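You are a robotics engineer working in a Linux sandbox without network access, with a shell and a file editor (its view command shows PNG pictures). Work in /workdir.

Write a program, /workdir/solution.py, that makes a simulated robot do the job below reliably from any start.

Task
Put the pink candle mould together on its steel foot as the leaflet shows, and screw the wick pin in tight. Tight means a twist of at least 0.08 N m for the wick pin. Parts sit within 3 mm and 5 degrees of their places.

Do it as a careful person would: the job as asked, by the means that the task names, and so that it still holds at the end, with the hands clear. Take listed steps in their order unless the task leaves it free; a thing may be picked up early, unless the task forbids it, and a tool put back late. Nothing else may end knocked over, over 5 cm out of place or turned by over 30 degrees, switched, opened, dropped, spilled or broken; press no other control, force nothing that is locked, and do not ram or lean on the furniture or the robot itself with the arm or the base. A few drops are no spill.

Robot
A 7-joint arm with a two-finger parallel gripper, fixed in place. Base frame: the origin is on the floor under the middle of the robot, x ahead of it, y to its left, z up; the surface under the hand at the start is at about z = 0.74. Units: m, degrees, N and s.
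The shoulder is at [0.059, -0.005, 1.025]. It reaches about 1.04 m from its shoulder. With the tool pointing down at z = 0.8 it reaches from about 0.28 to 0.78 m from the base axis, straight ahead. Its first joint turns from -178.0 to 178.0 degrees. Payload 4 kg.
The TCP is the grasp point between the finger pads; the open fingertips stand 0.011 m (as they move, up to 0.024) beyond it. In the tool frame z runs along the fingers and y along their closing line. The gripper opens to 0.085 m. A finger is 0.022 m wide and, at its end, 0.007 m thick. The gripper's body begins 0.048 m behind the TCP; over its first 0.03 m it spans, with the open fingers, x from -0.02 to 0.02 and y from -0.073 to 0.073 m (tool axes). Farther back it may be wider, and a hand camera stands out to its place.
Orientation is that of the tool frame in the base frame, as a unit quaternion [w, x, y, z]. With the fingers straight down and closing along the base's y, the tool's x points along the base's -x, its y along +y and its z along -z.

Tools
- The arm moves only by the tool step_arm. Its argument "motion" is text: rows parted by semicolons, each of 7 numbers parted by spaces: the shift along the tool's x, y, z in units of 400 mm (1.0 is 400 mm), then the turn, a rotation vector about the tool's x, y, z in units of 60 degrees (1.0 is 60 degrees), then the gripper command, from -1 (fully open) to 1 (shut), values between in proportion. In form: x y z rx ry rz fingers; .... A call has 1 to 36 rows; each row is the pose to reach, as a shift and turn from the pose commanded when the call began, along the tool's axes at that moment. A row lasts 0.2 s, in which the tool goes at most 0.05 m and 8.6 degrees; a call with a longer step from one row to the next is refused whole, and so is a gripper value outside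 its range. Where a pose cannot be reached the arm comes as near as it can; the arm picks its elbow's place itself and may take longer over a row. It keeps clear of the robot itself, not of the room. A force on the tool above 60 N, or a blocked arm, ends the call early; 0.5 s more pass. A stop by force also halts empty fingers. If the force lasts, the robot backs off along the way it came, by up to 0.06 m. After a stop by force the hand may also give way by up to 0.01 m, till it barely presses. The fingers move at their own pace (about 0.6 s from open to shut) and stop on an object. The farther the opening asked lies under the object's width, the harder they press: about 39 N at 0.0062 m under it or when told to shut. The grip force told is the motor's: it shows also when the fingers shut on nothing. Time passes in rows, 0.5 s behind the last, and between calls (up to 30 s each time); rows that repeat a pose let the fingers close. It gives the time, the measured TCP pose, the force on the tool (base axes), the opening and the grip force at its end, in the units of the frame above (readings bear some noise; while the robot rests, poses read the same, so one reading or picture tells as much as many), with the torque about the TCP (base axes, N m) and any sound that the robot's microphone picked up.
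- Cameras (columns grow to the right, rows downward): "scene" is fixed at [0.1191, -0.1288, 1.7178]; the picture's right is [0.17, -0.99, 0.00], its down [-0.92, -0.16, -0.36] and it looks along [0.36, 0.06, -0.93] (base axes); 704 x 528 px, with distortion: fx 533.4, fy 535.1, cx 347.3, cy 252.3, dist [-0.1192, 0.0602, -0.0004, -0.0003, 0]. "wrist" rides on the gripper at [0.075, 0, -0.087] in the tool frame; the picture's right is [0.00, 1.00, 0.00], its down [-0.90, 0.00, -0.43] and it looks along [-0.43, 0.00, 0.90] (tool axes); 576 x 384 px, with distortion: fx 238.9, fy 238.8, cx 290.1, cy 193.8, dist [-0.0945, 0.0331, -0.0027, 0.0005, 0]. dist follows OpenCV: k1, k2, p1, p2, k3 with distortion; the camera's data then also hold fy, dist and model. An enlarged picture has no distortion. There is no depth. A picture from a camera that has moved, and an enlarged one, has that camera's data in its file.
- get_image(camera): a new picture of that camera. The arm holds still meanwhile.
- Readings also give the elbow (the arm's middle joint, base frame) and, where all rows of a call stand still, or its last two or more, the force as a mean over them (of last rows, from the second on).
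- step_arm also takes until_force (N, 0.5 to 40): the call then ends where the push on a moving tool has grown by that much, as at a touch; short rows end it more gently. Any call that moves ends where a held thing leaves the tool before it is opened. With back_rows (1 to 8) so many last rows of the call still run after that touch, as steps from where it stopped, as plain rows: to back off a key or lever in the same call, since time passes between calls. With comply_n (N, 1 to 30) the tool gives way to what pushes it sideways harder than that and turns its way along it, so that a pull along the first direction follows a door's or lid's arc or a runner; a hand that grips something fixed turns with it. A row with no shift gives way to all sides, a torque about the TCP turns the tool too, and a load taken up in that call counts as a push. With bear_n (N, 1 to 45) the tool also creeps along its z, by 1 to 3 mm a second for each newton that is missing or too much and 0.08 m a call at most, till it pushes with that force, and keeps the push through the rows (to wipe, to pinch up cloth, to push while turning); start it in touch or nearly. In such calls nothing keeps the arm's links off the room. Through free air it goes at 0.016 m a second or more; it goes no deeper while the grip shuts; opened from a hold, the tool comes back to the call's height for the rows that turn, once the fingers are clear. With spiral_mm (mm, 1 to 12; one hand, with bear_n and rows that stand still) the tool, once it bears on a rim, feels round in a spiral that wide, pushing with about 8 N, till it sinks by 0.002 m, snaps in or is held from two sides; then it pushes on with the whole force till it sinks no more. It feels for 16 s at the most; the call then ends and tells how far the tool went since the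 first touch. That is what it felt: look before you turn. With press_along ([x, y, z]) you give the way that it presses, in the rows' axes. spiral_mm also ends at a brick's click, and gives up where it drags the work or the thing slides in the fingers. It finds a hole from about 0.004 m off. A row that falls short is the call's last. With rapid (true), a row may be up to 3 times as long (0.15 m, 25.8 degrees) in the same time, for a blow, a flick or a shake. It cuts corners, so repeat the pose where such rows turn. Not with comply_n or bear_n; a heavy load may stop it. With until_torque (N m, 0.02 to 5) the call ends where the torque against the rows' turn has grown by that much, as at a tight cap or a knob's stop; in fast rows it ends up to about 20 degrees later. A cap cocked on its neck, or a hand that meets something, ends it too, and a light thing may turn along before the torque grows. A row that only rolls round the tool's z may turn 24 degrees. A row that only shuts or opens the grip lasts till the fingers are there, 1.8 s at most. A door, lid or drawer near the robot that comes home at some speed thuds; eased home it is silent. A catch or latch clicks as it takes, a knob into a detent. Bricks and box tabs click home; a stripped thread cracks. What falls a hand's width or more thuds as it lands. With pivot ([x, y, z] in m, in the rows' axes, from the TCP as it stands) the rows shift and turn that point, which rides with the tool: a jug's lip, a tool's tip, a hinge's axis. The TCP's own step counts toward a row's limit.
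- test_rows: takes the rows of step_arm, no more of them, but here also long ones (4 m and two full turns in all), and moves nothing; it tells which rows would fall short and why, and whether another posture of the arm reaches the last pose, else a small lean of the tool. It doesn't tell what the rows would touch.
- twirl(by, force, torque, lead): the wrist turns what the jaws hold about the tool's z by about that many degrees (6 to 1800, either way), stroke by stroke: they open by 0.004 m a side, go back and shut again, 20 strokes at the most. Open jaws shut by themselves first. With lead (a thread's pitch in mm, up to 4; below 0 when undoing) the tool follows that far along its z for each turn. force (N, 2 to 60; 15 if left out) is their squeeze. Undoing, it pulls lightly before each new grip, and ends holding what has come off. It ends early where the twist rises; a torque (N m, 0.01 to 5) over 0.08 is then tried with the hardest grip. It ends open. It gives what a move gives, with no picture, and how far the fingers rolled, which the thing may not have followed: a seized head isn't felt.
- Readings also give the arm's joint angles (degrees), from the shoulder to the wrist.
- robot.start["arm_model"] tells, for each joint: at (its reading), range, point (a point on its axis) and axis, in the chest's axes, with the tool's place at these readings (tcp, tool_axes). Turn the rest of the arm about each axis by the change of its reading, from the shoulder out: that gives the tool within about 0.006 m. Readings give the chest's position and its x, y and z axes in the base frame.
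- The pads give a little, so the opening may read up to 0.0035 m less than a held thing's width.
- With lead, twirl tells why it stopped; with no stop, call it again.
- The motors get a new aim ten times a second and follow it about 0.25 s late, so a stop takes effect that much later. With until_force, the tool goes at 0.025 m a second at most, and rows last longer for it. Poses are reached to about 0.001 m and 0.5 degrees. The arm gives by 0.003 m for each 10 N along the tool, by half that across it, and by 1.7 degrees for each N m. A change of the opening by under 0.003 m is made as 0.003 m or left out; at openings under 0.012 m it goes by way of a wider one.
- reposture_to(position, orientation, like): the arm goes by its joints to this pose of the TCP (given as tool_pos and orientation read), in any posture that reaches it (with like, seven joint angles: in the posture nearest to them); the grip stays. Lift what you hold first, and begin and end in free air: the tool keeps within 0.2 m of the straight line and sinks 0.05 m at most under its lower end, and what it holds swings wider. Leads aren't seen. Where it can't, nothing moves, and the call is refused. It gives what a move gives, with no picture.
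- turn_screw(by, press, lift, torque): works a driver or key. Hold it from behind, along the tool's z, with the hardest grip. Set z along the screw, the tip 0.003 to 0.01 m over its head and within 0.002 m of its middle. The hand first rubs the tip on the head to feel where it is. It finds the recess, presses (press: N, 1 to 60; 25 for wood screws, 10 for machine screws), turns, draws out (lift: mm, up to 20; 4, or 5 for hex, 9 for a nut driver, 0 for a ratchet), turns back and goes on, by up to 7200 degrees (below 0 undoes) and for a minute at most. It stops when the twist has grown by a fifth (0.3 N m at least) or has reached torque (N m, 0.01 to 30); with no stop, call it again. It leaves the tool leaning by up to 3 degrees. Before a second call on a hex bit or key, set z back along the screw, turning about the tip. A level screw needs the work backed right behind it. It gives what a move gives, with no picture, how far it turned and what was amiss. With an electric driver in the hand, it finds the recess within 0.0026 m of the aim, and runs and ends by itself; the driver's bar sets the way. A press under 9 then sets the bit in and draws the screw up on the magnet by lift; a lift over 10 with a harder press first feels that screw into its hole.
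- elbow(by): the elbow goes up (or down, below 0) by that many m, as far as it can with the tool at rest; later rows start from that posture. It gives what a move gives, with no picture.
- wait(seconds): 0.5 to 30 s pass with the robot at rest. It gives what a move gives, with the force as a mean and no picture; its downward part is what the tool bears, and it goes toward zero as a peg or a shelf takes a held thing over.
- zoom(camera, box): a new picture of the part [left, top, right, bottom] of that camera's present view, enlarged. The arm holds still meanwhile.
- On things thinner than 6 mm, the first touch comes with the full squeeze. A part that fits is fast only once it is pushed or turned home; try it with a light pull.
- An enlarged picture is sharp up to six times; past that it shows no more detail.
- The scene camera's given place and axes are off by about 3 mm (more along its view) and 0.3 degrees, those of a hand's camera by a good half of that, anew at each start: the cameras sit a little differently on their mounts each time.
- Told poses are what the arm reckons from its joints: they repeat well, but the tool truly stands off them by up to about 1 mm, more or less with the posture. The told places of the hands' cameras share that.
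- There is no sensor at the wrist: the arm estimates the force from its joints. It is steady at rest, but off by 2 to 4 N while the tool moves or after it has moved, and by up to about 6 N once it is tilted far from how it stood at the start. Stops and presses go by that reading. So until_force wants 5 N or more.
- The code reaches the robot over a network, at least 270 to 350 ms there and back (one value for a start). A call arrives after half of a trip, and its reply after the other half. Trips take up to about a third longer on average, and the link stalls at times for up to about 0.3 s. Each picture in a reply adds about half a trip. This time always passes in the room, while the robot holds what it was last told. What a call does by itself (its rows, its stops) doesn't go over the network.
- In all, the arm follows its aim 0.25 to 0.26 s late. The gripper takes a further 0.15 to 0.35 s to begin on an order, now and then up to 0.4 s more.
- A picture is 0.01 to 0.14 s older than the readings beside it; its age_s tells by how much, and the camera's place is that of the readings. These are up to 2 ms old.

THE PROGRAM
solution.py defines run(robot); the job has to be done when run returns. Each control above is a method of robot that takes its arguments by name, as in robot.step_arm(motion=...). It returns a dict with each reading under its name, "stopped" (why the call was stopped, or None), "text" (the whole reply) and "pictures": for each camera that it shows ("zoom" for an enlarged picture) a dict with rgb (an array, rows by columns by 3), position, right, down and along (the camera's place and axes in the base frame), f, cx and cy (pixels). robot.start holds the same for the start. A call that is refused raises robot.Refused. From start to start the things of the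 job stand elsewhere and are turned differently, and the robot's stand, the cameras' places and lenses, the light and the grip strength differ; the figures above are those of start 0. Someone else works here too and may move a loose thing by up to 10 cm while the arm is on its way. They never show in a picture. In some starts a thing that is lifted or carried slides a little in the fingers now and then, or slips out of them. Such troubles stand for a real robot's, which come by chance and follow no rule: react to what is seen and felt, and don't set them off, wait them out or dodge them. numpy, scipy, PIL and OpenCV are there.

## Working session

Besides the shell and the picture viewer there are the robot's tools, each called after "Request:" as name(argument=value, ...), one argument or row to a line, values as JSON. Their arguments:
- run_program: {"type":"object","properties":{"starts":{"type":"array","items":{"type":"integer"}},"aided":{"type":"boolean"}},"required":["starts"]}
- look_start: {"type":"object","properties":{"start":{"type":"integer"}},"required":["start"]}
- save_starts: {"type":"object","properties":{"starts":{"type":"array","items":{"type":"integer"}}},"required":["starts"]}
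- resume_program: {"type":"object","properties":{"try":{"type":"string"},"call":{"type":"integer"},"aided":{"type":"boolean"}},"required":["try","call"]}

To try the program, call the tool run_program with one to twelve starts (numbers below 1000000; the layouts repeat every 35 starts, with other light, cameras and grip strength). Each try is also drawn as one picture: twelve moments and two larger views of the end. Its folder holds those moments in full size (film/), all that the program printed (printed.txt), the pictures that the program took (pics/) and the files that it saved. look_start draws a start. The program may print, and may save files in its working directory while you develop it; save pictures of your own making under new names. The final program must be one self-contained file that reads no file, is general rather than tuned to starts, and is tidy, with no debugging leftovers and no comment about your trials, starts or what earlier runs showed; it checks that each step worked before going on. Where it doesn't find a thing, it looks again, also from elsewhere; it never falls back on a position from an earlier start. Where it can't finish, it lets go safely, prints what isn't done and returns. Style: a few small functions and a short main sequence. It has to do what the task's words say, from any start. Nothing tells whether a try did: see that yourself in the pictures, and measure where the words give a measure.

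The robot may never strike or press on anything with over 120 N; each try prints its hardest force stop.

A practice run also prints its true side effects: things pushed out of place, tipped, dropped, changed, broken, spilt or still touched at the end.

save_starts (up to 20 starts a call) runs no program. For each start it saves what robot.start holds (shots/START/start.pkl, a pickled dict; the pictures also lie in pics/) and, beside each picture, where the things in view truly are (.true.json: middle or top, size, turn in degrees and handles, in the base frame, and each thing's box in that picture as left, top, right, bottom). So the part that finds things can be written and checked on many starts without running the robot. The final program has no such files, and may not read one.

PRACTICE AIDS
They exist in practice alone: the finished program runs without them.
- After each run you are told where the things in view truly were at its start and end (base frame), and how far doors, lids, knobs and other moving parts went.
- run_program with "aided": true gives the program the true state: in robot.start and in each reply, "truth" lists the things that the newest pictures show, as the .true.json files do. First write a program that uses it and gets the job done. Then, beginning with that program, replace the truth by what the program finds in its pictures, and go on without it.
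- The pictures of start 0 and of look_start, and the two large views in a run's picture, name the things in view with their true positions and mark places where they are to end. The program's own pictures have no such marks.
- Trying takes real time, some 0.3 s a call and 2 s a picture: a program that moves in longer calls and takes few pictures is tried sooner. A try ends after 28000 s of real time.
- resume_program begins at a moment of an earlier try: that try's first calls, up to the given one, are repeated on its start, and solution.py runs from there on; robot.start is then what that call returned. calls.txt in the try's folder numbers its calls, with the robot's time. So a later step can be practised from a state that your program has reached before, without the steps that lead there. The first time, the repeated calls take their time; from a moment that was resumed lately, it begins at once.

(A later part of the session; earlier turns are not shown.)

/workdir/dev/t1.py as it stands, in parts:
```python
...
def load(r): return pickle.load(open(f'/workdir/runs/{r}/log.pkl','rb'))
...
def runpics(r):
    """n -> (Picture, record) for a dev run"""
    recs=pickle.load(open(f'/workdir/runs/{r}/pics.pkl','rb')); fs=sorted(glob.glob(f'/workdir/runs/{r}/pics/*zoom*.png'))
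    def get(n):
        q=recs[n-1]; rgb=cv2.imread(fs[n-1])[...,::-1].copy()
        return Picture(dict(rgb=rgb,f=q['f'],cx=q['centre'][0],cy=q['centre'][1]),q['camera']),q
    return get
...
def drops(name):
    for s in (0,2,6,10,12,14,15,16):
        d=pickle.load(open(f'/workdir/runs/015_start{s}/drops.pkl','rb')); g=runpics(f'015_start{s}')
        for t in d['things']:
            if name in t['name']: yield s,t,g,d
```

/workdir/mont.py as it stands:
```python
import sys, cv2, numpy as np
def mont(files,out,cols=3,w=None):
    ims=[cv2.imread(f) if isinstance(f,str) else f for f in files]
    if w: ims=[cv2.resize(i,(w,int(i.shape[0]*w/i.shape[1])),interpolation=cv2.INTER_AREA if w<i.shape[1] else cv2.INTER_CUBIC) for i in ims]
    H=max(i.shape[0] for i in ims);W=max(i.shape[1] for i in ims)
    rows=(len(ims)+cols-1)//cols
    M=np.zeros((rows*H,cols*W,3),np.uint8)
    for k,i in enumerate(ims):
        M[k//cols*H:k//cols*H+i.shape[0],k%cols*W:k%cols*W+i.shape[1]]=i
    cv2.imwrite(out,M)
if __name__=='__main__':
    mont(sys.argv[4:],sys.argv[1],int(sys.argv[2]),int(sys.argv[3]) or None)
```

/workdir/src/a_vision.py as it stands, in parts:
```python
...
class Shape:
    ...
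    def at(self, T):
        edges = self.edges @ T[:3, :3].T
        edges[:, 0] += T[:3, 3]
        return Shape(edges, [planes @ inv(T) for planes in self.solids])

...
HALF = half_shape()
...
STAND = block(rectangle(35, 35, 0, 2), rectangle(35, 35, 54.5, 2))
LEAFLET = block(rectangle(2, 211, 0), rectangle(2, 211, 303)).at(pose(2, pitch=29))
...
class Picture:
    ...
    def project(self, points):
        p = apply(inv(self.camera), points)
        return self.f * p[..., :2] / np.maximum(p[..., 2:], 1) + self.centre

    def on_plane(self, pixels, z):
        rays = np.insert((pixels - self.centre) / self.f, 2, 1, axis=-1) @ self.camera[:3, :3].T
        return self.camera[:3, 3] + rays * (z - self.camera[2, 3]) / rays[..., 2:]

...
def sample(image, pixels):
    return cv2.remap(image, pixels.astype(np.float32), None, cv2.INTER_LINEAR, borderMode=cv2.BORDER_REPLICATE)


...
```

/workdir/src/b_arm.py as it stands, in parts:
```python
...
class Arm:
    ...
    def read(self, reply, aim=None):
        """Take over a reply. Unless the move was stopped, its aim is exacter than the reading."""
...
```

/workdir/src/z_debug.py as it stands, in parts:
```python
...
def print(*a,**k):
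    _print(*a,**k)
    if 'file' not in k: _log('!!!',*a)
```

```bash
cd /workdir; cat src/z_debug.py; cat dev/tum.py; cat dev/t1.py
```

```text
# ======== DEV ONLY
import pickle as _pk, sys as _sys, time as _time
np.set_printoptions(precision=1,suppress=True,linewidth=200)
_S=dict(n=0,f=None,t=0,depth=0,pics=[])
def _log(*a):
    if _S['f'] is None: _S['f']=open('log.txt','w')
    print(f"{_S['t']:6.1f}",*a,file=_S['f'],flush=True)
def _ypr(T): return np.r_[T[:3,3],Rotation.from_matrix(T[:3,:3]).as_euler('ZYX',degrees=True)]
def _overlay(pic,shape,T):
    if not hasattr(pic,'dbg'): return
    P,u,n=pic.edges_of(shape,T)
    if len(P):
        e=pic.nearest_edges(u,n,max(1.5,.5*pic.scale(T[:3,3])))
        for a,o in zip(u,e): cv2.circle(pic.dbg,tuple(np.round(a*8).astype(int)),7,(0,255,0) if abs(o)<1 else (0,0,255),-1,cv2.LINE_AA,3)
    cv2.imwrite(f'v{pic.n:03d}.jpg',pic.dbg,[cv2.IMWRITE_JPEG_QUALITY,90])
def _wrapfit(fn):
    def w(pic,shape,g,*a,**k):
        _S['depth']+=1
        try: T,s=fn(pic,shape,g,*a,**k)
        finally: _S['depth']-=1
        if _S['depth']==0 and (_sys._getframe(1).f_code.co_name!='<genexpr>' or s>getattr(pic,'best',0)):
            g0=g[len(g)//2] if isinstance(g,list) else g
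            _log(f'   {fn.__name__} v{pic.n:03d}',_sys._getframe(1).f_code.co_name,len(shape.points),a[-1] if isinstance(a[-1],str) else '',f'share {s:.2f}',_ypr(T),'d',to_vector(inv(g0)@T))
            if _sys._getframe(1).f_code.co_name!='<genexpr>' or s>getattr(pic,'best',0):
                if _sys._getframe(1).f_code.co_name=='<genexpr>': pic.best=s; pic.dbg=pic.raw.copy()
                _overlay(pic,shape,T)
        return T,s
    return w
refine=_wrapfit(refine); locate=_wrapfit(locate)
_look=Arm.look
def look(self,*a,**k):
    t0=self.tool; p=_look(self,*a,**k); _S['n']+=1; p.n=_S['n']; p.raw=(p.image[...,::-1]**2*255).astype(np.uint8); p.dbg=p.raw.copy()
    cv2.imwrite(f'v{p.n:03d}.jpg',p.dbg); _S['pics'].append(dict(n=p.n,camera=p.camera,f=p.f,centre=p.centre,tool=self.tool,width=self.width)); _pk.dump(_S['pics'],open('pics.pkl','wb'))
    return p
Arm.look=look
_read=Arm.read
def read(self,reply,aim=None):
    _S['t']=reply['t']
    try: r=_read(self,reply,aim)
    except Setback: _log('SLIP at',_ypr(self.tool@DOWN),_sys._getframe(2).f_code.co_name,_sys._getframe(3).f_code.co_name,'w',self.width,reply['stopped']); raise
    _log(_sys._getframe(2).f_code.co_name,_sys._getframe(1).f_code.co_name,_ypr(self.tool@DOWN),'' if aim is None or self.tool is aim else ('OFF',to_vector(inv(aim)@self.tool)),'w',round(self.width,1),'F',reply['force'],'j',np.round(reply['joint angles']).astype(int),(reply['stopped'] or '')[:110],[l for l in reply['text'].split('\n') if l.startswith(('sound','heard','fingers rolled'))] or '')
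    return r
Arm.read=read
_print=print
def print(*a,**k):
    _print(*a,**k)
    if 'file' not in k: _log('!!!',*a)
import os; os.environ['OMP_NUM_THREADS']=os.environ['OPENBLAS_NUM_THREADS']='1'
from t1 import *
import a_vision as V
from multiprocessing import Pool
cv2.setNumThreads(1)
SH={'pink':(HALF,'pink',360,180,(12,0,42)),'blue':(band_shape(31,27),'blue',180,90,(0,0,6)),'yellow':(band_shape(28.5,24.5),'yellow',180,90,(0,0,6)),'red':(band_shape(26,22),'red',180,90,(0,0,6)),'funnel':(FUNNEL,None,180,180,(0,0,14)),'wick':(PIN,None,1,120,(0,0,133))}
CEN={'pink':(14.5,0,46),'funnel':(0,0,14),'wick':(0,0,70.5)}
def lies(period,top,step=15,ystep=15):
    return [pose(yaw=yaw,pitch=tilt)@pose(yaw=spin) for tilt in range(0,top+1,step) for spin in np.linspace(0,period,1+int(period/step*np.sin(np.radians(tilt))*.99),endpoint=False) for yaw in np.arange(0,360,ystep)]
def tumbled(ps,shape,place,mid,period,top,colour):
    sh=shape.at(pose(*-np.array(mid,float)))
    g=[pose(*place)@R for R in lies(period,top,15,3 if shape is PIN else 15)]
    fits=[]
    for p in ps:
        best=slide(p,sh,g,25,colour,detail=0.45)[:10]
        k=1.2 if shape is PIN else 5
        h=[T@from_vector(np.r_[0,0,0,r]) for T in best for r in np.mgrid[-1:2,-1:2,-1:2].reshape(3,-1).T*k]
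        ray=unit(p.camera[:3,3]-place)
        fits+=[refine(ps,sh,pose(*ray*dz)@T,(10,10,10,10,10,10),colour) for T in slide(p,sh,h,6,colour)[:6] for dz in range(-18,19,9)]
    T,s=max(fits,key=lambda f:f[1])
    T,s=refine(ps,sh,T,(10,10,10,10,10,10),colour)
    return T@pose(*-np.array(mid,float)),s
def one(a):
    key,i=a
    s,t,g,d=list(drops(key))[i]; shape,col,period,top,mid=SH[key]
    mate=[u for u in d['things'] if u['centre']==t['centre'] and u['n']>t['n']]
    if not mate: return None
    p,q=g(t['n']); c=np.array(t['centre'])*1000; p2,_=g(mate[0]['n'])
    if c[2]<700: return None
    foot=FOOT+sum((HALF.at(x) for x in d['seats'][:2] if x is not None),Shape())
    if key=='pink' and d['seats'][0] is not None: return None
    p.blockers=p2.blockers=foot.at(d['foot'])+LEAFLET.at(d['leaflet'])+STAND.at(d['stand'])
    rng=np.random.default_rng(i)
    if key=='wick':
        v=cv2.blur(p.hsv[...,2],(35,35)); m=np.ones_like(v); cv2.circle(m,tuple(p.project(c).astype(int)),int(80*p.scale(c)),0,-1); k=np.unravel_index((v+m).argmin(),v.shape); px=np.array(k[::-1],float)
    else: px=p.project(c)
    place=p.on_plane(px,760)+np.r_[rng.normal(0,6,2),0]
    t0=time.time(); T,sh=tumbled([p,p2],shape,place,mid,period,top,col)
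    e=apply(T,CEN.get(key,(0,0,6)))-c; tilt=np.degrees(np.arccos(T[2,2]))
    im=draw(p,shape,T,s=1.5); u=(p.project(c)*1.5).astype(int); r=int((85 if key=='wick' else 58)*1.5*p.scale(c))
    im=np.pad(im,((400,400),(400,400),(0,0)))[max(0,u[1]+400-r):u[1]+400+r,max(0,u[0]+400-r):u[0]+400+r]
    tt=t['tilt']; dt=min(abs(tilt-tt),abs(180-tilt-tt)) if top==90 else abs(tilt-tt)
    bad=norm(e[:2])>5 or abs(e[2])>10 or dt>7
    return key,s,t['n'],round(sh,2),e,round(tilt),tt,round(time.time()-t0,1),bad,cv2.resize(im,(380,380))
if __name__=='__main__':
    jobs=[(k,i) for k in sys.argv[1:] for i in range(len(list(drops(k))))]
    with Pool(os.cpu_count()) as P: R=[r for r in P.map(one,jobs,1) if r]
    for k in sys.argv[1:]:
        r=[x for x in R if x[0]==k]; ok=[x for x in r if not x[8]]
        print(k,len(ok),'/',len(r),'shares',np.sort([x[3] for x in ok]),'dz',np.array([x[4][2] for x in ok]).round(0),'dtilt',[x[5]-x[6] for x in ok],'t',max(x[7] for x in r))
    for r in R:
        if r[8]: print(*r[:8])
    b=[r[9] for r in R if r[8]]
    if b: mont(b[:15],'/tmp/m.png',5)
import sys,pickle,time; sys.path[:0]=['/workdir','/workdir/src']
from a_vision import *
from mont import mont
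np.set_printoptions(precision=2,suppress=True,linewidth=160)
def camof(p,d=(0,0,0,0,0,0)):
    C=pose(*np.array(p['position'])*1000); C[:3,:3]=Rotation.from_matrix(np.array([p['right'],p['down'],p['along']]).T).as_matrix(); return C@from_vector(np.array(d,float))
def draw(pic,shape,T,s=2,im=None):
    if im is None: im=cv2.resize((pic.image[...,::-1]**2*255).astype(np.uint8),None,fx=s,fy=s,interpolation=cv2.INTER_CUBIC)
    P,u,n=pic.edges_of(shape,T)
    if len(P):
      e=pic.nearest_edges(u,n,max(1.5,.5*pic.scale(T[:3,3])))
      for a,o in zip(u,e): cv2.circle(im,tuple(np.round(((a+.5)*s-.5)*8).astype(int)),int(5*s),(0,255,0) if abs(o)<1 else (0,0,255),-1,cv2.LINE_AA,3)
    return im
def load(r): return pickle.load(open(f'/workdir/runs/{r}/log.pkl','rb'))
def yawof(T): return np.degrees(np.arctan2(T[1,0],T[0,0]))
MOUNT=pose(75,0,-87.7)@pose(pitch=-25.5)@pose(yaw=90)
import glob,json,os
def runpics(r):
    """n -> (Picture, record) for a dev run"""
    recs=pickle.load(open(f'/workdir/runs/{r}/pics.pkl','rb')); fs=sorted(glob.glob(f'/workdir/runs/{r}/pics/*zoom*.png'))
    def get(n):
        q=recs[n-1]; rgb=cv2.imread(fs[n-1])[...,::-1].copy()
        return Picture(dict(rgb=rgb,f=q['f'],cx=q['centre'][0],cy=q['centre'][1]),q['camera']),q
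    return get
def ypr(T): return np.r_[T[:3,3],Rotation.from_matrix(T[:3,:3]).as_euler('ZYX',degrees=True)]
def drops(name):
    for s in (0,2,6,10,12,14,15,16):
        d=pickle.load(open(f'/workdir/runs/015_start{s}/drops.pkl','rb')); g=runpics(f'015_start{s}')
        for t in d['things']:
            if name in t['name']: yield s,t,g,d
```

View /workdir/start0/pics/000_scene.png

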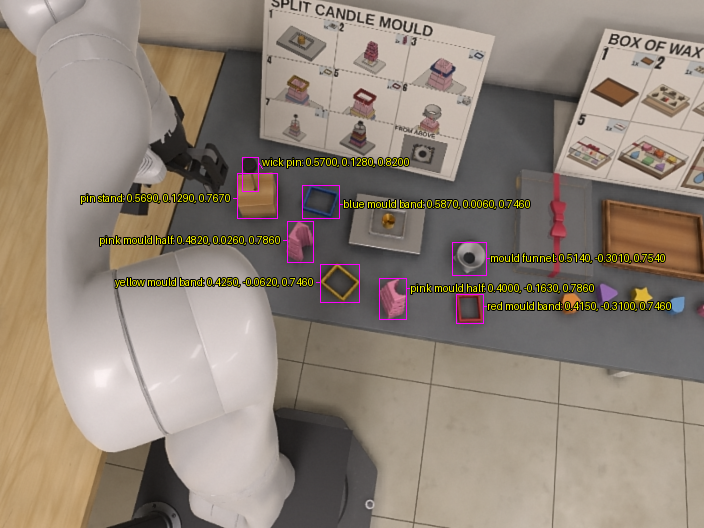

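```bash
cd /workdir; ls runs/014_start5 | head -80; cat runs/014_start5/log.txt | cut -c1-200 | head -90
```

```text
calls.txt
film
film.png
log.txt
pics
pics.pkl
printed.txt
solution.py
v001.jpg
v002.jpg
v003.jpg
v004.jpg
v005.jpg
v006.jpg
v007.jpg
v008.jpg
v009.jpg
v010.jpg
v011.jpg
v012.jpg
v013.jpg
v014.jpg
v015.jpg
v016.jpg
v017.jpg
v018.jpg
v019.jpg
v020.jpg
v021.jpg
v022.jpg
v023.jpg
v024.jpg
v025.jpg
v026.jpg
v027.jpg
v028.jpg
v029.jpg
v030.jpg
v031.jpg
v032.jpg
v033.jpg
v034.jpg
v035.jpg
v036.jpg
v037.jpg
v038.jpg
v039.jpg
v040.jpg
v041.jpg
v042.jpg
v043.jpg
v044.jpg
v045.jpg
v046.jpg
v047.jpg
v048.jpg
   0.0 run __init__ [ 468.5  276.1 1067.7  180.     0.1   -0. ]  w 85.2 F [0.0, 0.0, 0.0] j [ 25  26 -15  70   6  85 141]  
   1.4 grip move [ 468.5  276.1 1067.7  180.     0.1   -0. ]  w 85.2 F [0.0, -0.2, -0.1] j [ 25  26 -15  70   6  85 141]  
   1.4    refine v001 <genexpr> 90  share 0.48 [ 471.5  273.1 1071.   179.9    0.1 -179.9] d [ 0.2  0.7  0.2  0.  -0.   0. ]
   1.4    refine v001 <genexpr> 90  share 0.58 [ 471.5  273.1 1065.   179.9    0.1 -179.9] d [ 0.2  0.7  3.2 -0.  -0.   0. ]
   1.4    refine v001 <genexpr> 90  share 0.93 [ 467.9  275.7 1070.   179.9    0.1 -179.9] d [ 3.7  0.2  1.2  0.  -0.   0. ]
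   1.4    refine v001 <genexpr> 90  share 0.97 [ 467.9  275.7 1069.9  179.9    0.1 -179.9] d [ 3.7  0.2 -1.8  0.  -0.   0. ]
   8.5 travel move [ 413.7   -8.9 1197.6   36.   -20.     0. ]  w 85.2 F [1.2, -1.0, 0.8] j [ -2  -5  12  87 -14  85  49]  
  10.9 travel move [ 400.  -80. 1230.    0.  -25.   -0.]  w 85.2 F [1.1, -0.3, 1.5] j [ -8 -12   9  88  -6  80  18]  
  10.9    locate v003 search 869 brass share 0.69 [658.  -87.  740.1  90.1   0.    0. ] d [-0.6  0.3  0.1  0.   0.   0.1]
  10.9    locate v004 search 270 wood share 0.58 [700.3 138.8 739.9  -5.6  -0.    0. ] d [ 10.4   1.8  -0.1   0.   -0.  -47.6]
  10.9    locate v002 search 808  share 0.94 [817.  -96.2 740.    1.2  -0.   -0. ] d [ 9.1 -9.2  0.  -0.  -0.   1.2]
  10.9    locate v005 search 467 pink share 0.90 [ 748.1 -174.   740.     4.9    0.    -0. ] d [  31.4    1.     0.     0.     0.  -175.1]
  10.9    locate v006 search 467 pink share 0.91 [584.5  37.4 740.  110.8  -0.    0. ] d [ 11.   11.6  -0.   -0.   -0.  -69.2]
  10.9    locate v007 search 332 blue share 0.81 [550.2 141.5 739.9  53.3   0.    0. ] d [  0.5  -0.2  -0.1   0.    0.  -36.7]
  10.9    locate v008 search 292 yellow share 0.59 [ 505.8 -136.8  739.9  101.2   -0.     0. ] d [ 0.2  0.2 -0.1  0.  -0.  11.2]
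  10.9    locate v009 search 264 red share 0.77 [490.2  47.9 739.9  23.4   0.   -0. ] d [ -1.1   1.8  -0.1  -0.    0.  -66.6]
  10.9    locate v010 search 409 steel share 0.79 [ 578.4 -231.   740.1  149.     0.     0. ] d [ 0.2 -0.3  0.1 -0.   0.  59. ]
  22.6 travel move [ 756.4 -173.2  935.     5.    -5.9   -0.4]  w 49.2 F [0.0, -0.9, 1.1] j [-12  62  12  24 -12  89  22]  
  23.8 pick move [ 756.4 -173.2  880.7    4.9   -5.    -0. ]  w 49.2 F [0.2, -0.4, 0.4] j [-12  64  11  30 -12  82  23]  
  23.8    locate v011 spot_again 467 pink share 0.90 [ 748.6 -173.4  739.9    5.1    0.1   -0. ] d [ 0.5  0.6 -0.1  0.   0.1  0.2]
  25.4 pick move [ 757.  -172.6  880.5    5.1   -4.9   -0. ]  w 49.2 F [-0.1, -1.0, 0.9] j [-12  64  11  29 -12  82  23]  
  28.1 pick move [ 760.9 -172.2  835.7    5.1   -4.9   -0. ]  w 49.2 F [0.8, -1.5, 0.5] j [-12  66  11  33 -12  77  23]  
  30.0 grip move [ 760.9 -172.2  835.7    5.1   -4.9   -0. ]  w 34.8 F [0.6, -1.5, 0.6] j [-12  66  11  33 -12  77  23]  
  31.5 pick move [ 760.9 -172.2  855.7    5.1   -4.9   -0. ]  w 34.8 F [0.7, -0.8, -1.9] j [-12  66  11  30 -12  80  23]  
  33.9 rise move [ 760.9 -172.2 1005.2    5.4  -11.5   -2.3]  w 34.8 F [0.7, -0.2, -1.9] j [-12  56  11  26 -11  87  22]  
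  38.2 travel move [ 658.  -103.2 1005.2  -89.9   -5.    -0. ]  w 34.8 F [0.9, 1.0, -2.2] j [  6  45  33  50 -17  88 -71]  
  38.2    locate v012 sight_foot 869  share 0.67 [659.  -87.1 740.1  89.9   0.    0. ] d [-0.1 -1.  -0.  -0.  -0.  -0.2]
  38.2    locate v012 measure 467 pink share 0.78 [ 659.  -102.4 1005.   -89.5   -5.3 -180. ] d [-0.6 -0.   0.9  0.1 -0.  -0.1]
  40.1 travel move [ 658.9 -103.8 1005.9  -90.2   -5.    -0.1]  w 34.8 F [1.1, 1.0, -1.8] j [  5  45  33  51 -18  87 -71]  
  46.3 set_in move [ 658.9 -103.8  873.8  -90.2   -5.    -0.1]  w 34.8 F [0.4, 0.1, 0.2] j [  7  50  30  66 -20  68 -69]  
  46.3    locate v013 sight_foot 869  share 0.54 [658.8 -86.2 740.   89.9   0.   -0. ] d [ 0.9  0.2  0.  -0.   0.   0. ]
  46.3    locate v013 measure 467 pink share 0.85 [ 658.7 -103.4  872.3  -90.5   -5.  -179.9] d [-0.2 -0.   0.3 -0.1  0.   0.1]
  48.4 set_in move [658.8 -99.4 874.1 -90.1  -5.   -0. ]  w 34.8 F [-0.4, -0.7, 0.0] j [  7  50  30  66 -20  68 -70]  
  50.8 set_in move [658.8 -99.4 853.1 -90.1  -5.   -0. ]  w 34.8 F [1.5, -0.9, 0.3] j [  7  51  30  67 -20  66 -69]  
  52.3 grip move [658.8 -99.4 853.1 -90.1  -5.   -0. ]  w 46.5 F [1.5, -0.9, 1.2] j [  7  51  30  67 -20  66 -69]  
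  54.1 check_seated move [658.8 -95.5 897.9 -90.1  -5.   -0. ]  w 46.5 F [1.5, -0.1, -1.0] j [  7  49  31  64 -19  71 -70]  
  54.1    locate v014 sight_foot 869  share 0.60 [658.7 -87.1 740.   90.    0.   -0. ] d [-0.8  0.1  0.  -0.   0.   0.1]
  54.1    refine v014 check_seated 467 pink share 0.90 [658.9 -86.2 755.8 -89.7  -0.1   0.1] d [-0.9  0.1 -0.2  0.1 -0.1  0.3]
  56.5 rise move [659.  -95.7 935.  -89.9  -4.9   0.1]  w 85.2 F [-1.2, -1.1, -0.1] j [  7  47  31  60 -18  77 -71]  
  61.2 travel move [ 400.  -80. 1230.    0.  -25.   -0.]  w 85.2 F [1.9, -0.3, 0.3] j [ 20 -14  28  88   3  80   8]  
  61.2    refine v015 survey 1336 brass share 0.72 [659.2 -86.3 740.1  89.8   0.    0. ] d [ 0.8 -0.5  0.1  0.   0.  -0.2]
  61.2    refine v015 survey 270 wood share 0.89 [701.2 139.2 739.8  -5.3  -0.    0. ] d [ 0.9  0.5 -0.   0.  -0.   0.3]
  61.2    refine v015 survey 467 pink share 0.69 [585.7  38.  740.  110.5  -0.    0. ] d [ 0.1 -1.4  0.   0.   0.  -0.3]
  61.2    refine v015 survey 332 blue share 0.91 [551.1 141.8 739.9  53.5   0.    0. ] d [ 0.8 -0.5  0.   0.  -0.   0.1]
  61.2    refine v015 survey 292 yellow share 0.90 [ 507.  -136.7  739.9  101.3   -0.     0. ] d [-0.1 -1.2  0.  -0.   0.   0.1]
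  61.2    refine v015 survey 264 red share 0.73 [491.2  48.5 740.   23.3   0.   -0. ] d [ 1.1  0.1  0.   0.  -0.  -0. ]
  61.2    refine v015 survey 409 steel share 0.76 [ 579.7 -230.5  740.1  149.2    0.     0. ] d [-0.9 -1.1 -0.   0.  -0.   0.2]
  67.7 travel move [580.1  49.1 935.  110.8  -0.    0. ]  w 49.2 F [0.0, -0.1, 1.2] j [ 21  35  27  81 -16  68 118]  
  69.0 pick move [580.1  49.1 879.9 110.8  -0.    0. ]  w 49.2 F [-0.1, 0.0, 0.9] j [ 20  39  24  86 -18  59 119]  
  69.0    locate v016 spot_again 467 pink share 0.91 [584.3  38.1 739.9 110.9   0.1   0.1] d [ 0.8 -0.1 -0.1  0.1  0.1  0.1]
  70.6 pick move [579.9  50.  879.8 110.9   0.1   0.1]  w 49.2 F [0.8, 0.2, 0.5] j [ 20  39  24  86 -17  59 120]  
  73.2 pick move [579.9  50.  834.8 110.9   0.1   0.1]  w 49.2 F [0.3, -0.6, 0.0] j [ 20  42  24  88 -20  53 122]  
  75.4 grip move [579.9  50.  834.8 110.9   0.1   0.1]  w 34.8 F [0.5, -0.7, 0.0] j [ 20  42  24  88 -20  53 122]  
  76.8 pick move [579.9  50.  854.8 110.9   0.1   0.1]  w 34.8 F [-0.1, -0.8, -1.5] j [ 20  41  24  87 -19  56 121]  
  79.3 rise move [ 579.9   50.  1004.4  110.9    0.1    0.1]  w 34.8 F [0.4, 0.5, -1.3] j [ 20  32  26  73 -14  78 116]  
  81.2 travel move [ 658.7  -70.6 1004.4   90.     0.    -0. ]  w 34.8 F [0.4, 0.1, -0.1] j [  5  45  30  50 -20  89 108]  
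  81.2    locate v017 sight_foot 1336  share 0.66 [657.7 -86.9 740.   90.4   0.    0. ] d [ 0.1  1.  -0.   0.   0.   0.4]
  81.2    locate v017 measure 467 pink share 0.82 [ 659.6  -71.2 1003.4   90.2    0.3 -179.5] d [ 0.1 -0.   0.4  0.3 -0.1  0.1]
  83.2 travel move [ 657.5  -68.  1004.    90.4   -0.4   -0.2] ('OFF', array([ 2.5, -0.2, -0.2,  0. ,  0.3,  0.1])) w 34.8 F [0.9, -0.4, -1.0] j [  5  44  30  52 -21  88 108]  
  89.5 set_in move [657.7 -70.5 872.3  90.5  -0.1  -0.3]  w 34.8 F [-0.3, -0.6, -1.4] j [  7  50  30  66 -24  69 113]  
  89.5    locate v018 sight_foot 1336  share 0.53 [657.8 -86.6 740.   90.1   0.    0. ] d [ 0.3 -0.  -0.   0.   0.  -0.2]
  89.5    locate v018 measure 467 pink share 0.81 [658.3 -72.  872.4  90.3  -0.4 179.6] d [-0.1  0.   0.1  0.   0.   0. ]
  91.5 set_in move [657.8 -73.9 872.4  90.2  -0.   -0.3]  w 34.8 F [0.1, -0.5, -0.7] j [  7  50  30  67 -24  69 113]  
  94.0 set_in move [657.8 -73.9 851.4  90.2  -0.   -0.3]  w 34.8 F [1.0, 0.3, -0.3] j [  7  51  29  68 -24  66 113]  
  95.4 grip move [657.8 -73.9 851.4  90.2  -0.   -0.3]  w 46.5 F [0.9, 0.3, 0.1] j [  7  51  29  68 -24  66 113]  
  97.3 check_seated move [657.5 -73.9 896.4  90.2  -0.   -0.3]  w 46.5 F [0.6, -0.7, -1.2] j [  7  48  30  65 -22  72 112]  
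  97.3    locate v019 sight_foot 1336  share 0.57 [657.8 -86.7 740.   90.1  -0.    0. ] d [-0.1 -0.  -0.   0.  -0.   0. ]
  97.3    refine v019 check_seated 467 pink share 0.80 [657.6 -87.2 755.9  90.3   0.2   0.1] d [-0.5  0.2 -0.1  0.1  0.2  0.2]
  99.8 rise move [657.6 -74.1 935.   90.4   0.4  -0.4]  w 85.2 F [0.7, 0.0, -0.3] j [  6  46  30  61 -21  77 110]  
 104.6 travel move [ 400.  -80. 1230.    0.  -25.   -0.]  w 85.2 F [1.3, -1.7, -0.1] j [ 21 -14  29  88   3  80   8]  
 104.6    refine v020 survey 1803 brass share 0.61 [659.1 -87.2 740.1  90.   -0.    0. ] d [-0.5 -1.3  0.1  0.  -0.  -0.2]
 104.6    refine v020 survey 270 wood share 0.90 [701.3 139.1 739.8  -5.3  -0.    0. ] d [ 1.   0.4 -0.   0.  -0.   0.3]
 104.6    refine v020 survey 332 blue share 0.91 [551.1 141.8 739.9  53.4   0.    0. ] d [ 0.8 -0.6  0.   0.  -0.   0.1]
 104.6    refine v020 survey 292 yellow share 0.91 [ 507.  -137.   739.9  101.3   -0.     0. ] d [-0.4 -1.1  0.  -0.   0.   0. ]
 104.6    refine v020 survey 264 red share 0.75 [491.1  48.3 740.   23.4   0.   -0. ] d [ 1.1 -0.   0.   0.  -0.  -0. ]
 104.6    refine v020 survey 409 steel share 0.79 [ 579.8 -230.7  740.1  149.3    0.     0. ] d [-1.  -1.   0.   0.  -0.   0.3]
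 109.7 travel move [548.8 144.2 934.   53.6   0.1   0.2] ('OFF', array([ 1.3, -2.7,  1. ,  0.1, -0. , -0.2])) w 68.4 F [1.2, -0.2, 1.2] j [ 31  34  24  84 -15  66  49]  
 111.6 pick move [550.2 141.5 807.6  53.3   0.    0. ]  w 68.4 F [0.1, -0.6, 0.6] j [ 28  43  20  92 -18  48  52]  
 111.6    locate v021 spot_again 332 blue share 0.97 [549.9 142.8 739.7  53.4   0.    0. ] d [ 0.9  1.  -0.2 -0.  -0.   0. ]
 113.2 pick move [549.9 142.8 807.4  53.4   0.    0. ]  w 68.4 F [-0.1, -0.9, -0.6] j [ 28  43  20  92 -18  48  52]  
 116.0 pick move [549.9 142.8 762.4  53.4   0.    0. ]  w 68.4 F [-0.3, -0.1, 1.4] j [ 28  48  19  94 -21  42  54]  
 118.0 grip move [549.9 142.8 762.4  53.4   0.    0. ]  w 54.0 F [-0.2, -0.1, 1.4] j [ 28  48  19  94 -21  42  54]  
 119.5 pick move [549.9 142.8 782.4  53.4   0.    0. ]  w 54.0 F [-0.6, -1.0, -0.5] j [ 28  46  19  93 -20  45  53]  
 121.9 rise move [549.9 142.8 932.2  53.4   0.    0. ]  w 54.0 F [1.0, -0.2, -1.3] j [ 30  34  24  84 -14  66  49]  
 127.6 travel move [657.8 -86.7 932.2 -89.9   0.   -0. ]  w 54.0 F [0.9, 0.3, 0.6] j [ 14  53  55  61 -41  84 -58]  
 127.6    locate v022 sight_foot 1803  share 0.72 [658.6 -87.8 740.   90.    0.   -0. ] d [-1.1 -0.8  0.  -0.   0.  -0.2]
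 127.6    locate v022 measure 332 blue share 0.86 [658.1 -86.9 931.8 -90.1  -0.1 180. ] d [ 0.3 -0.1  0.7 -0.1 -0.   0.2]
 129.6 travel move [658.5 -87.5 932.5 -89.8  -0.    0.1]  w 54.0 F [1.0, 0.3, 0.3] j [ 14  53  55  60 -41  85 -58]  
 132.8 set_in move [658.5 -87.5 875.4 -89.8  -0.    0.1]  w 54.0 F [0.0, 0.3, 1.4] j [ 14  56  53  66 -42  77 -56]  
 132.8    locate v023 sight_foot 1803  share 0.66 [658.5 -87.6 740.   90.1   0.   -0. ] d [ 0.2  0.1 -0.  -0.   0.   0.1]
```

```bash
cd /workdir; for r in runs/013_* runs/014_*; do grep -H -B1 SLIP $r/log.txt | cut -c1-260; done | head -40; cat dev/drops.py
```

```text
runs/013_start1/log.txt-  29.3 pick move [ 587.  -309.5  855.3  -19.8    0.    -0.1]  w 34.7 F [0.7, 1.3, -1.0] j7 12.2  
runs/013_start1/log.txt:  31.8 SLIP at [ 587.1 -308.6 1004.3  -19.9   -0.    -0.1] rise travel w 12.9 ['chest axes: [[1.0, 0.0, 0.0], [0.0, 1.0, 0.0], [0.0, 0.0, 1.0]]', 'heard: thud', 'stopped in row 8: the held thing left the tool; the commanded pose is now 
--
runs/013_start1/log.txt- 386.8 pick move [ 725.3 -365.6  795.2  -55.1  -10.    -0. ]  w 53.9 F [1.2, 0.5, -1.7] j7 -27.9  
runs/013_start1/log.txt: 388.4 SLIP at [ 725.5 -364.6  865.   -55.5  -11.9    1.5] rise travel w 9.1 ['chest position: [-0.0001, -0.0, 1.0249]', 'chest axes: [[1.0, 0.0, 0.0], [0.0, 1.0, 0.0], [0.0, 0.0, 1.0]]', 'stopped in row 4: the held thing left the tool;
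--
runs/013_start1/log.txt- 417.3 rise move [ 739.3 -379.9  944.4  -48.7  -17.9    1. ]  w 53.9 F [1.1, 1.8, 0.0] j7 -20.5  
runs/013_start1/log.txt: 419.5 SLIP at [ 717.3 -260.6  943.7  -19.1  -15.9    0.3] travel set_in w 0.0 ['chest axes: [[1.0, 0.0, 0.0], [0.0, 1.0, 0.0], [0.0, 0.0, 1.0]]', 'heard: thud', 'stopped in row 6: the held thing left the tool; the commanded pose is now
runs/014_start11/log.txt- 165.5 set_in move [ 558.  -135.3  827.2  -89.7   -0.2   -0. ] ('OFF', array([ -0.1,  -0. , -18.2,   0.2,   0. ,  -0.2])) w 54.0 F [0.3, 1.4, -0.6] j [-22  42 -11  89  10  50 -82] stopped in row 20: the force on the tool changed by as 
runs/014_start11/log.txt: 168.1 SLIP at [ 558.  -135.6  866.8  -90.    -0.2   -0.1] set_in mount w 34.9 stopped in row 9: the held thing left the tool; the commanded pose is now the measured one
runs/014_start3/log.txt-  33.2 rise move [ 658.7 -148.  1004.4  -44.7    0.    -0. ]  w 34.8 F [0.0, 0.0, -0.5] j [ -7  46  19  45 -13  90 -24]  
runs/014_start3/log.txt:  34.8 SLIP at [ 649.5 -113.  1003.6  -18.2    0.    -0. ] travel set_in w 0.0 stopped in row 5: the held thing left the tool; the commanded pose is now the measured one
runs/014_start4/log.txt-  74.9 pick move [ 709.8 -279.   855.3   92.6   -0.2   -0.2] ('OFF', array([ 1. ,  1.8, -0.1, -0.3,  0.1,  0.1])) w 34.8 F [-0.4, 0.5, -1.6] j [-18  70  33  24 -31  90 123]  
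runs/014_start4/log.txt:  76.9 SLIP at [ 709.  -280.4  966.2   92.3    2.6   -6.2] rise travel w 11.2 stopped in row 7: the held thing left the tool; the commanded pose is now the measured one
runs/014_start9/log.txt-  72.8 pick move [756.4 -87.5 855.4  38.9  -0.   -0.1]  w 34.7 F [0.0, -0.9, -0.2] j [ -3  67  21  27 -19  87  52]  
runs/014_start9/log.txt:  74.8 SLIP at [756.5 -87.  970.4  39.3  -4.4  -4.4] rise travel w 0.0 stopped in row 7: the held thing left the tool; the commanded pose is now the measured one

def run(robot):
    arm, bench = Arm(robot), Bench()
    rng=np.random.default_rng(int(abs(robot.start['tool_pos'][0]*1e4)))
    arm.calibrate()
    built=rng.random()<0.6
    todo=bench.parts
    if built:
        for part in bench.parts[:2]: mount(arm,bench,part)
        todo=bench.parts[2:]
    else: survey(arm,bench,bench.parts[0])
    for part in todo:
        try:
            if part.pose is None: continue
            home=part.pose
            grasp=pick(arm,bench,part)
            r=rng.uniform(5,45) if built and part.colour in('blue','red') or built and part.shape is FUNNEL and rng.random()<.4 else rng.uniform(50,130); a=rng.uniform(0,6.3)
            T=pose(*(bench.foot.pose[:2,3]+(r*np.cos(a),r*np.sin(a))),TABLE+(125 if built else 90)+15*(part.shape is FUNNEL))
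            tool=T@pose(yaw=rng.uniform(-60,60))@DOWN@pose(pitch=rng.uniform(5,55) if r>45 else rng.uniform(0,15))
            tool=pose(z=(grasp[2,3]))@tool
            arm.travel(tool,bench.safe_height(grasp[2,3]+10)); arm.move(within_reach(tool))
            arm.holding=None; arm.grip(85); arm.rise(1080)
        except Setback as e: _log('setback',e); arm.holding=None; let_go(arm,bench)
    arm.opening=OPEN
    out=[]
    for x,y,z in ((400,-80,1230),(470,60,1200)):
        arm.travel(pose(x,y,z)@DOWN@pose(pitch=25),1080)
        truth=robot.get_image(camera='wrist')['truth']
        truth=truth['things'] if isinstance(truth,dict) else truth
        o=arm.look(apply(pose(x + 260, y, TABLE), rectangle(300, 400, 0)), 0)
        for t in truth:
            if any(k in t['name'] for k in ('mould half','band','funnel','wick')):
                p=arm.look(np.array([t['centre']])*1000,110 if 'wick' in t['name'] else 75)
                out.append(dict(t,n=p.n,overview=o.n))
    _pk.dump(dict(things=out,foot=bench.foot.pose,seats=[p.seat for p in bench.parts],stand=bench.stand.pose,leaflet=bench.leaflet.pose),open('drops.pkl','wb'))
```

```bash
cd /workdir/dev; cat > seed.py <<'EOF'
from t1 import *
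ims=[]
for s in (0,2,6,10,12,14,15,16):
    d=pickle.load(open(f'/workdir/runs/015_start{s}/drops.pkl','rb')); g=runpics(f'015_start{s}')
    p,q=g(d['things'][0]['overview']); p0,_=g(2)
    ims.append(cv2.resize((p.image[...,::-1]**2*255).astype(np.uint8),(600,400)))
    print(s,p.size,p0.size,p.f,p0.f)
mont(ims,'/tmp/m.png',3)
EOF
python3 seed.py
```

```text
0 [576 384] [576 384] 396.7 396.7
2 [576 384] [576 384] 396.7 396.7
6 [576 384] [576 384] 396.7 396.7
10 [576 384] [576 384] 396.7 396.7
12 [576 384] [576 384] 396.7 396.7
14 [576 384] [576 384] 396.7 396.7
15 [576 384] [576 384] 396.7 396.7
16 [576 384] [576 384] 396.7 396.7
```

View /tmp/m.png

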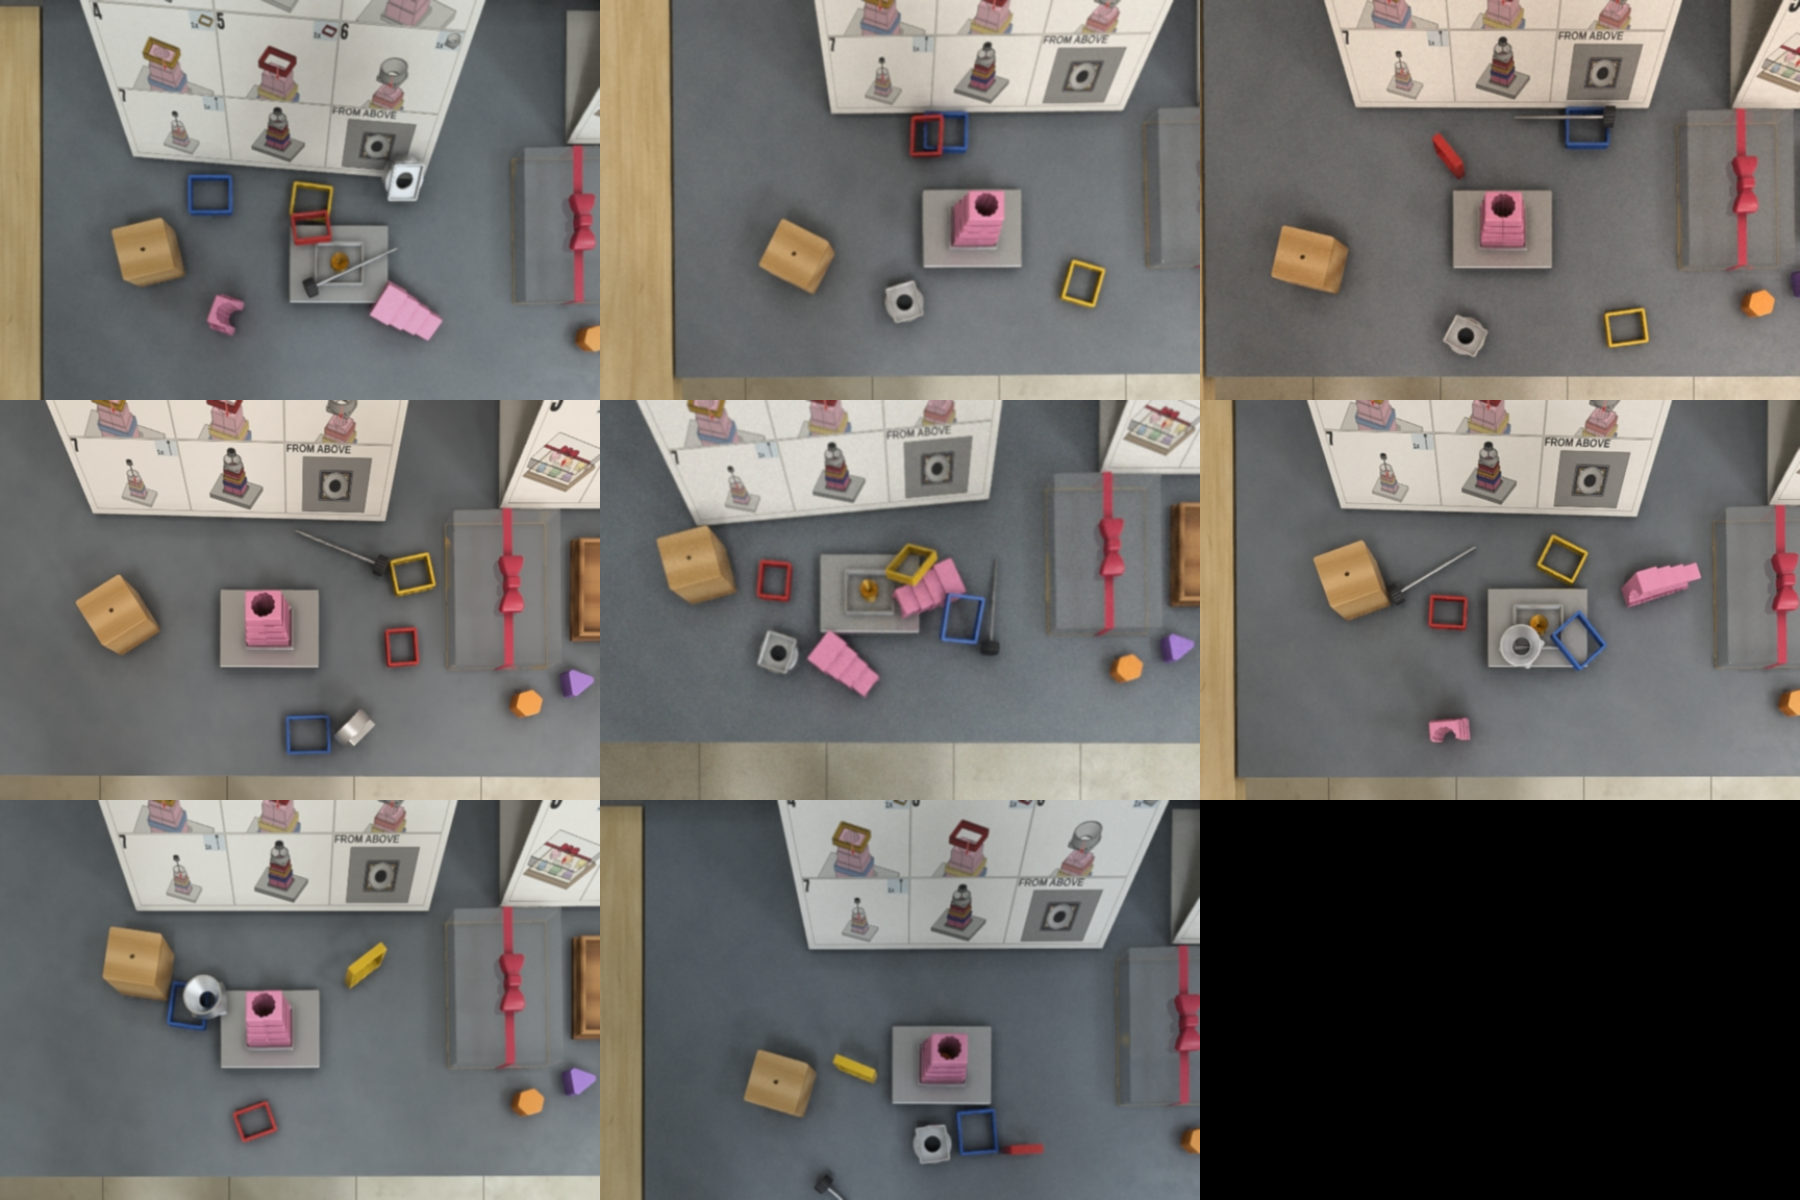

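```bash
cd /workdir/dev; cat > seed.py <<'EOF'
from t1 import *
def blobs(p,mask,z,outer,centre):
    dx, dy = np.mgrid[-450:450:2, -450:450:2]
    x, y = dx + centre[0], dy + centre[1]
    pixels = p.project(np.dstack([x, y, np.full(x.shape, z)]))
    plan = sample(mask, pixels) * (abs(pixels - p.size / 2) < p.size / 2).all(2)
    r = np.hypot(*np.mgrid[-80:81:2, -80:81:2])
    rim, gap = (r <= outer), (abs(r - outer - 18) < 8)
    score = cv2.filter2D(plan, -1, rim / rim.sum() - 1.5 * gap / gap.sum()) * np.exp(-(np.hypot(dx, dy) / 380) ** 4)
    out=[]
    for _ in range(6):
        k = np.unravel_index(score.argmax(), score.shape)
        if score[k] > 0.08: out.append((x[k], y[k],score[k]))
        score[np.hypot(x - x[k], y - y[k]) < 35] = 0
    return np.array(out)
ims=[]
for s in (0,2,6,10,12,14,15,16):
    d=pickle.load(open(f'/workdir/runs/015_start{s}/drops.pkl','rb')); g=runpics(f'015_start{s}')
    for o in sorted({t['overview'] for t in d['things']}):
      p,q=g(o); h,sa,v=cv2.split(p.hsv)
      free=np.ones_like(v)
      known=[LEAFLET.at(d['leaflet']),STAND.at(d['stand'])]+[HALF.at(d['foot']@x) for x in d['seats'][:2] if x is not None]
      for k in known:
          hl=cv2.convexHull(p.project(k.points).astype(np.int32)); cv2.fillConvexPoly(free,hl,0); cv2.polylines(free,[hl],True,0,7)
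      bright=((v/(cv2.morphologyEx(v,cv2.MORPH_OPEN,np.ones((55,55)))+.01)>1.3)&(sa<.25))*free
      dark=((cv2.morphologyEx(v,cv2.MORPH_CLOSE,np.ones((25,25)))/(v+.01)>1.3)&(v<.75*np.median(v)))*free
      for key,m,outer,z in(('funnel',bright,28,760),('wick',dark,13,755)):
        t=[t for t in d['things'] if key in t['name'] and t['overview']==o]
        if not t: continue
        c=np.array(t[0]['centre'])*1000
        if c[2]<700: continue
        b=blobs(p,m.astype(np.float32),z,outer,d['foot'][:2,3])
        e=abs(norm(b[:,:2]-c[:2],axis=1)-(62.5 if key=='wick' else 0))
        print(s,o,key,'n',len(b),'rank',e.argmin(),'err',e.min().round(),'scores',b[:,2])
      if o==d['things'][0]['overview']: ims.append(cv2.resize(np.dstack([bright*255,v*200,dark*255]).astype(np.uint8),(600,400)))
mont(ims,'/tmp/m.png',3)
EOF
python3 seed.py
```

```text
0 18 funnel n 6 rank 3 err 75.0 scores [0.91 0.68 0.56 0.49 0.37 0.37]
0 18 wick n 6 rank 3 err 4.0 scores [0.62 0.57 0.57 0.47 0.45 0.37]
0 26 funnel n 6 rank 1 err 74.0 scores [0.59 0.5  0.43 0.39 0.35 0.33]
0 26 wick n 6 rank 3 err 1.0 scores [0.78 0.67 0.55 0.49 0.44 0.43]
2 25 funnel n 6 rank 0 err 1.0 scores [0.79 0.58 0.5  0.48 0.48 0.36]
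2 33 funnel n 6 rank 0 err 1.0 scores [0.79 0.5  0.48 0.4  0.34 0.29]
6 25 funnel n 6 rank 0 err 5.0 scores [0.56 0.55 0.54 0.52 0.5  0.48]
6 25 wick n 6 rank 1 err 7.0 scores [0.6  0.56 0.4  0.37 0.37 0.36]
6 33 funnel n 6 rank 0 err 5.0 scores [0.56 0.53 0.52 0.43 0.41 0.38]
6 33 wick n 6 rank 2 err 2.0 scores [0.65 0.52 0.51 0.49 0.42 0.42]
10 25 funnel n 6 rank 0 err 3.0 scores [0.56 0.56 0.55 0.52 0.5  0.5 ]
10 25 wick n 6 rank 1 err 0.0 scores [0.72 0.65 0.48 0.39 0.36 0.33]
10 33 funnel n 6 rank 0 err 6.0 scores [0.65 0.55 0.5  0.5  0.45 0.45]
10 33 wick n 6 rank 0 err 4.0 scores [0.74 0.45 0.45 0.44 0.43 0.42]
12 18 funnel n 6 rank 0 err 4.0 scores [0.49 0.37 0.37 0.32 0.32 0.32]
12 18 wick n 6 rank 3 err 0.0 scores [0.85 0.78 0.77 0.7  0.61 0.56]
12 26 funnel n 6 rank 1 err 2.0 scores [0.55 0.51 0.47 0.43 0.39 0.38]
12 26 wick n 6 rank 2 err 0.0 scores [0.74 0.74 0.72 0.69 0.57 0.54]
14 18 funnel n 6 rank 5 err 139.0 scores [0.5  0.47 0.46 0.45 0.42 0.4 ]
14 18 wick n 6 rank 2 err 2.0 scores [0.66 0.64 0.62 0.6  0.53 0.5 ]
14 26 funnel n 6 rank 3 err 24.0 scores [0.51 0.45 0.33 0.31 0.25 0.25]
14 26 wick n 6 rank 3 err 1.0 scores [0.72 0.61 0.56 0.54 0.51 0.48]
15 25 funnel n 6 rank 0 err 10.0 scores [0.57 0.54 0.5  0.44 0.43 0.41]
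15 33 funnel n 6 rank 3 err 10.0 scores [0.49 0.48 0.47 0.46 0.39 0.35]
16 25 funnel n 6 rank 0 err 3.0 scores [0.73 0.55 0.5  0.47 0.42 0.38]
16 25 wick n 6 rank 0 err 1.0 scores [0.81 0.68 0.59 0.57 0.49 0.48]
16 33 funnel n 6 rank 2 err 5.0 scores [0.5  0.47 0.41 0.33 0.29 0.24]
16 33 wick n 6 rank 2 err 71.0 scores [0.61 0.6  0.52 0.47 0.43 0.42]
```

```bash
cd /workdir/dev; python3 - <<'EOF'
s=open('seed.py').read()
s=s.replace("      for key,m,outer,z in(","""      p0,_=g(2)
      px=np.dstack(np.mgrid[:p.size[1],:p.size[0]][::-1]).astype(float)
      then=sample(p0.image,p0.project(p.on_plane(px,740)))
      then*=np.median(p.image/(then+.01),axis=(0,1))
      k=np.ones((5,5))
      ch=norm(p.image-np.clip(p.image,cv2.erode(then,k),cv2.dilate(then,k)),axis=2)>0.04
      odd=norm(p.image-np.median(p.image,axis=(0,1)),axis=2)>0.1
      bright=dark=ch*odd*free*(sa<.3)
      for key,m,outer,z in(""").replace("[bright*255,v*200,dark*255]","[v*200,v*200,dark*255]")
open('seed2.py','w').write(s)
EOF
python3 seed2.py
```

```text
0 18 funnel n 6 rank 0 err 26.0 scores [0.72 0.51 0.42 0.39 0.37 0.33]
0 18 wick n 6 rank 0 err 3.0 scores [0.82 0.69 0.61 0.57 0.55 0.52]
0 26 funnel n 6 rank 0 err 24.0 scores [0.63 0.57 0.5  0.44 0.38 0.37]
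0 26 wick n 6 rank 1 err 0.0 scores [0.79 0.74 0.7  0.66 0.65 0.55]
2 25 funnel n 6 rank 0 err 12.0 scores [0.74 0.42 0.34 0.34 0.2  0.19]
2 33 funnel n 6 rank 0 err 12.0 scores [0.74 0.44 0.36 0.31 0.23 0.22]
6 25 funnel n 6 rank 0 err 4.0 scores [0.83 0.49 0.34 0.32 0.24 0.22]
6 25 wick n 6 rank 2 err 6.0 scores [0.61 0.53 0.48 0.43 0.43 0.4 ]
6 33 funnel n 6 rank 0 err 17.0 scores [0.75 0.48 0.47 0.44 0.4  0.35]
6 33 wick n 6 rank 3 err 1.0 scores [0.76 0.67 0.51 0.5  0.45 0.44]
10 25 funnel n 6 rank 2 err 19.0 scores [0.4  0.35 0.35 0.31 0.24 0.22]
10 25 wick n 6 rank 1 err 4.0 scores [0.48 0.48 0.43 0.4  0.37 0.35]
10 33 funnel n 6 rank 5 err 1.0 scores [0.65 0.46 0.44 0.44 0.4  0.39]
10 33 wick n 6 rank 1 err 9.0 scores [0.79 0.7  0.65 0.63 0.61 0.53]
12 18 funnel n 6 rank 4 err 30.0 scores [0.47 0.44 0.33 0.29 0.28 0.27]
12 18 wick n 6 rank 1 err 2.0 scores [0.67 0.66 0.57 0.55 0.54 0.47]
12 26 funnel n 6 rank 4 err 22.0 scores [0.51 0.47 0.44 0.42 0.37 0.31]
12 26 wick n 6 rank 1 err 0.0 scores [0.76 0.73 0.66 0.65 0.55 0.49]
14 18 funnel n 6 rank 0 err 7.0 scores [0.7  0.51 0.46 0.44 0.25 0.22]
14 18 wick n 6 rank 5 err 33.0 scores [0.72 0.63 0.55 0.53 0.48 0.46]
14 26 funnel n 6 rank 1 err 7.0 scores [0.48 0.41 0.37 0.35 0.31 0.29]
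14 26 wick n 6 rank 0 err 27.0 scores [0.66 0.64 0.6  0.58 0.55 0.52]
15 25 funnel n 6 rank 0 err 26.0 scores [0.54 0.49 0.38 0.36 0.36 0.3 ]
15 33 funnel n 6 rank 0 err 31.0 scores [0.5  0.43 0.43 0.3  0.3  0.3 ]
16 25 funnel n 6 rank 0 err 20.0 scores [0.51 0.4  0.34 0.25 0.25 0.24]
16 25 wick n 6 rank 0 err 3.0 scores [0.8  0.71 0.65 0.64 0.45 0.36]
16 33 funnel n 6 rank 3 err 25.0 scores [0.49 0.47 0.45 0.34 0.29 0.27]
16 33 wick n 6 rank 5 err 147.0 scores [0.8  0.75 0.65 0.53 0.52 0.47]
```

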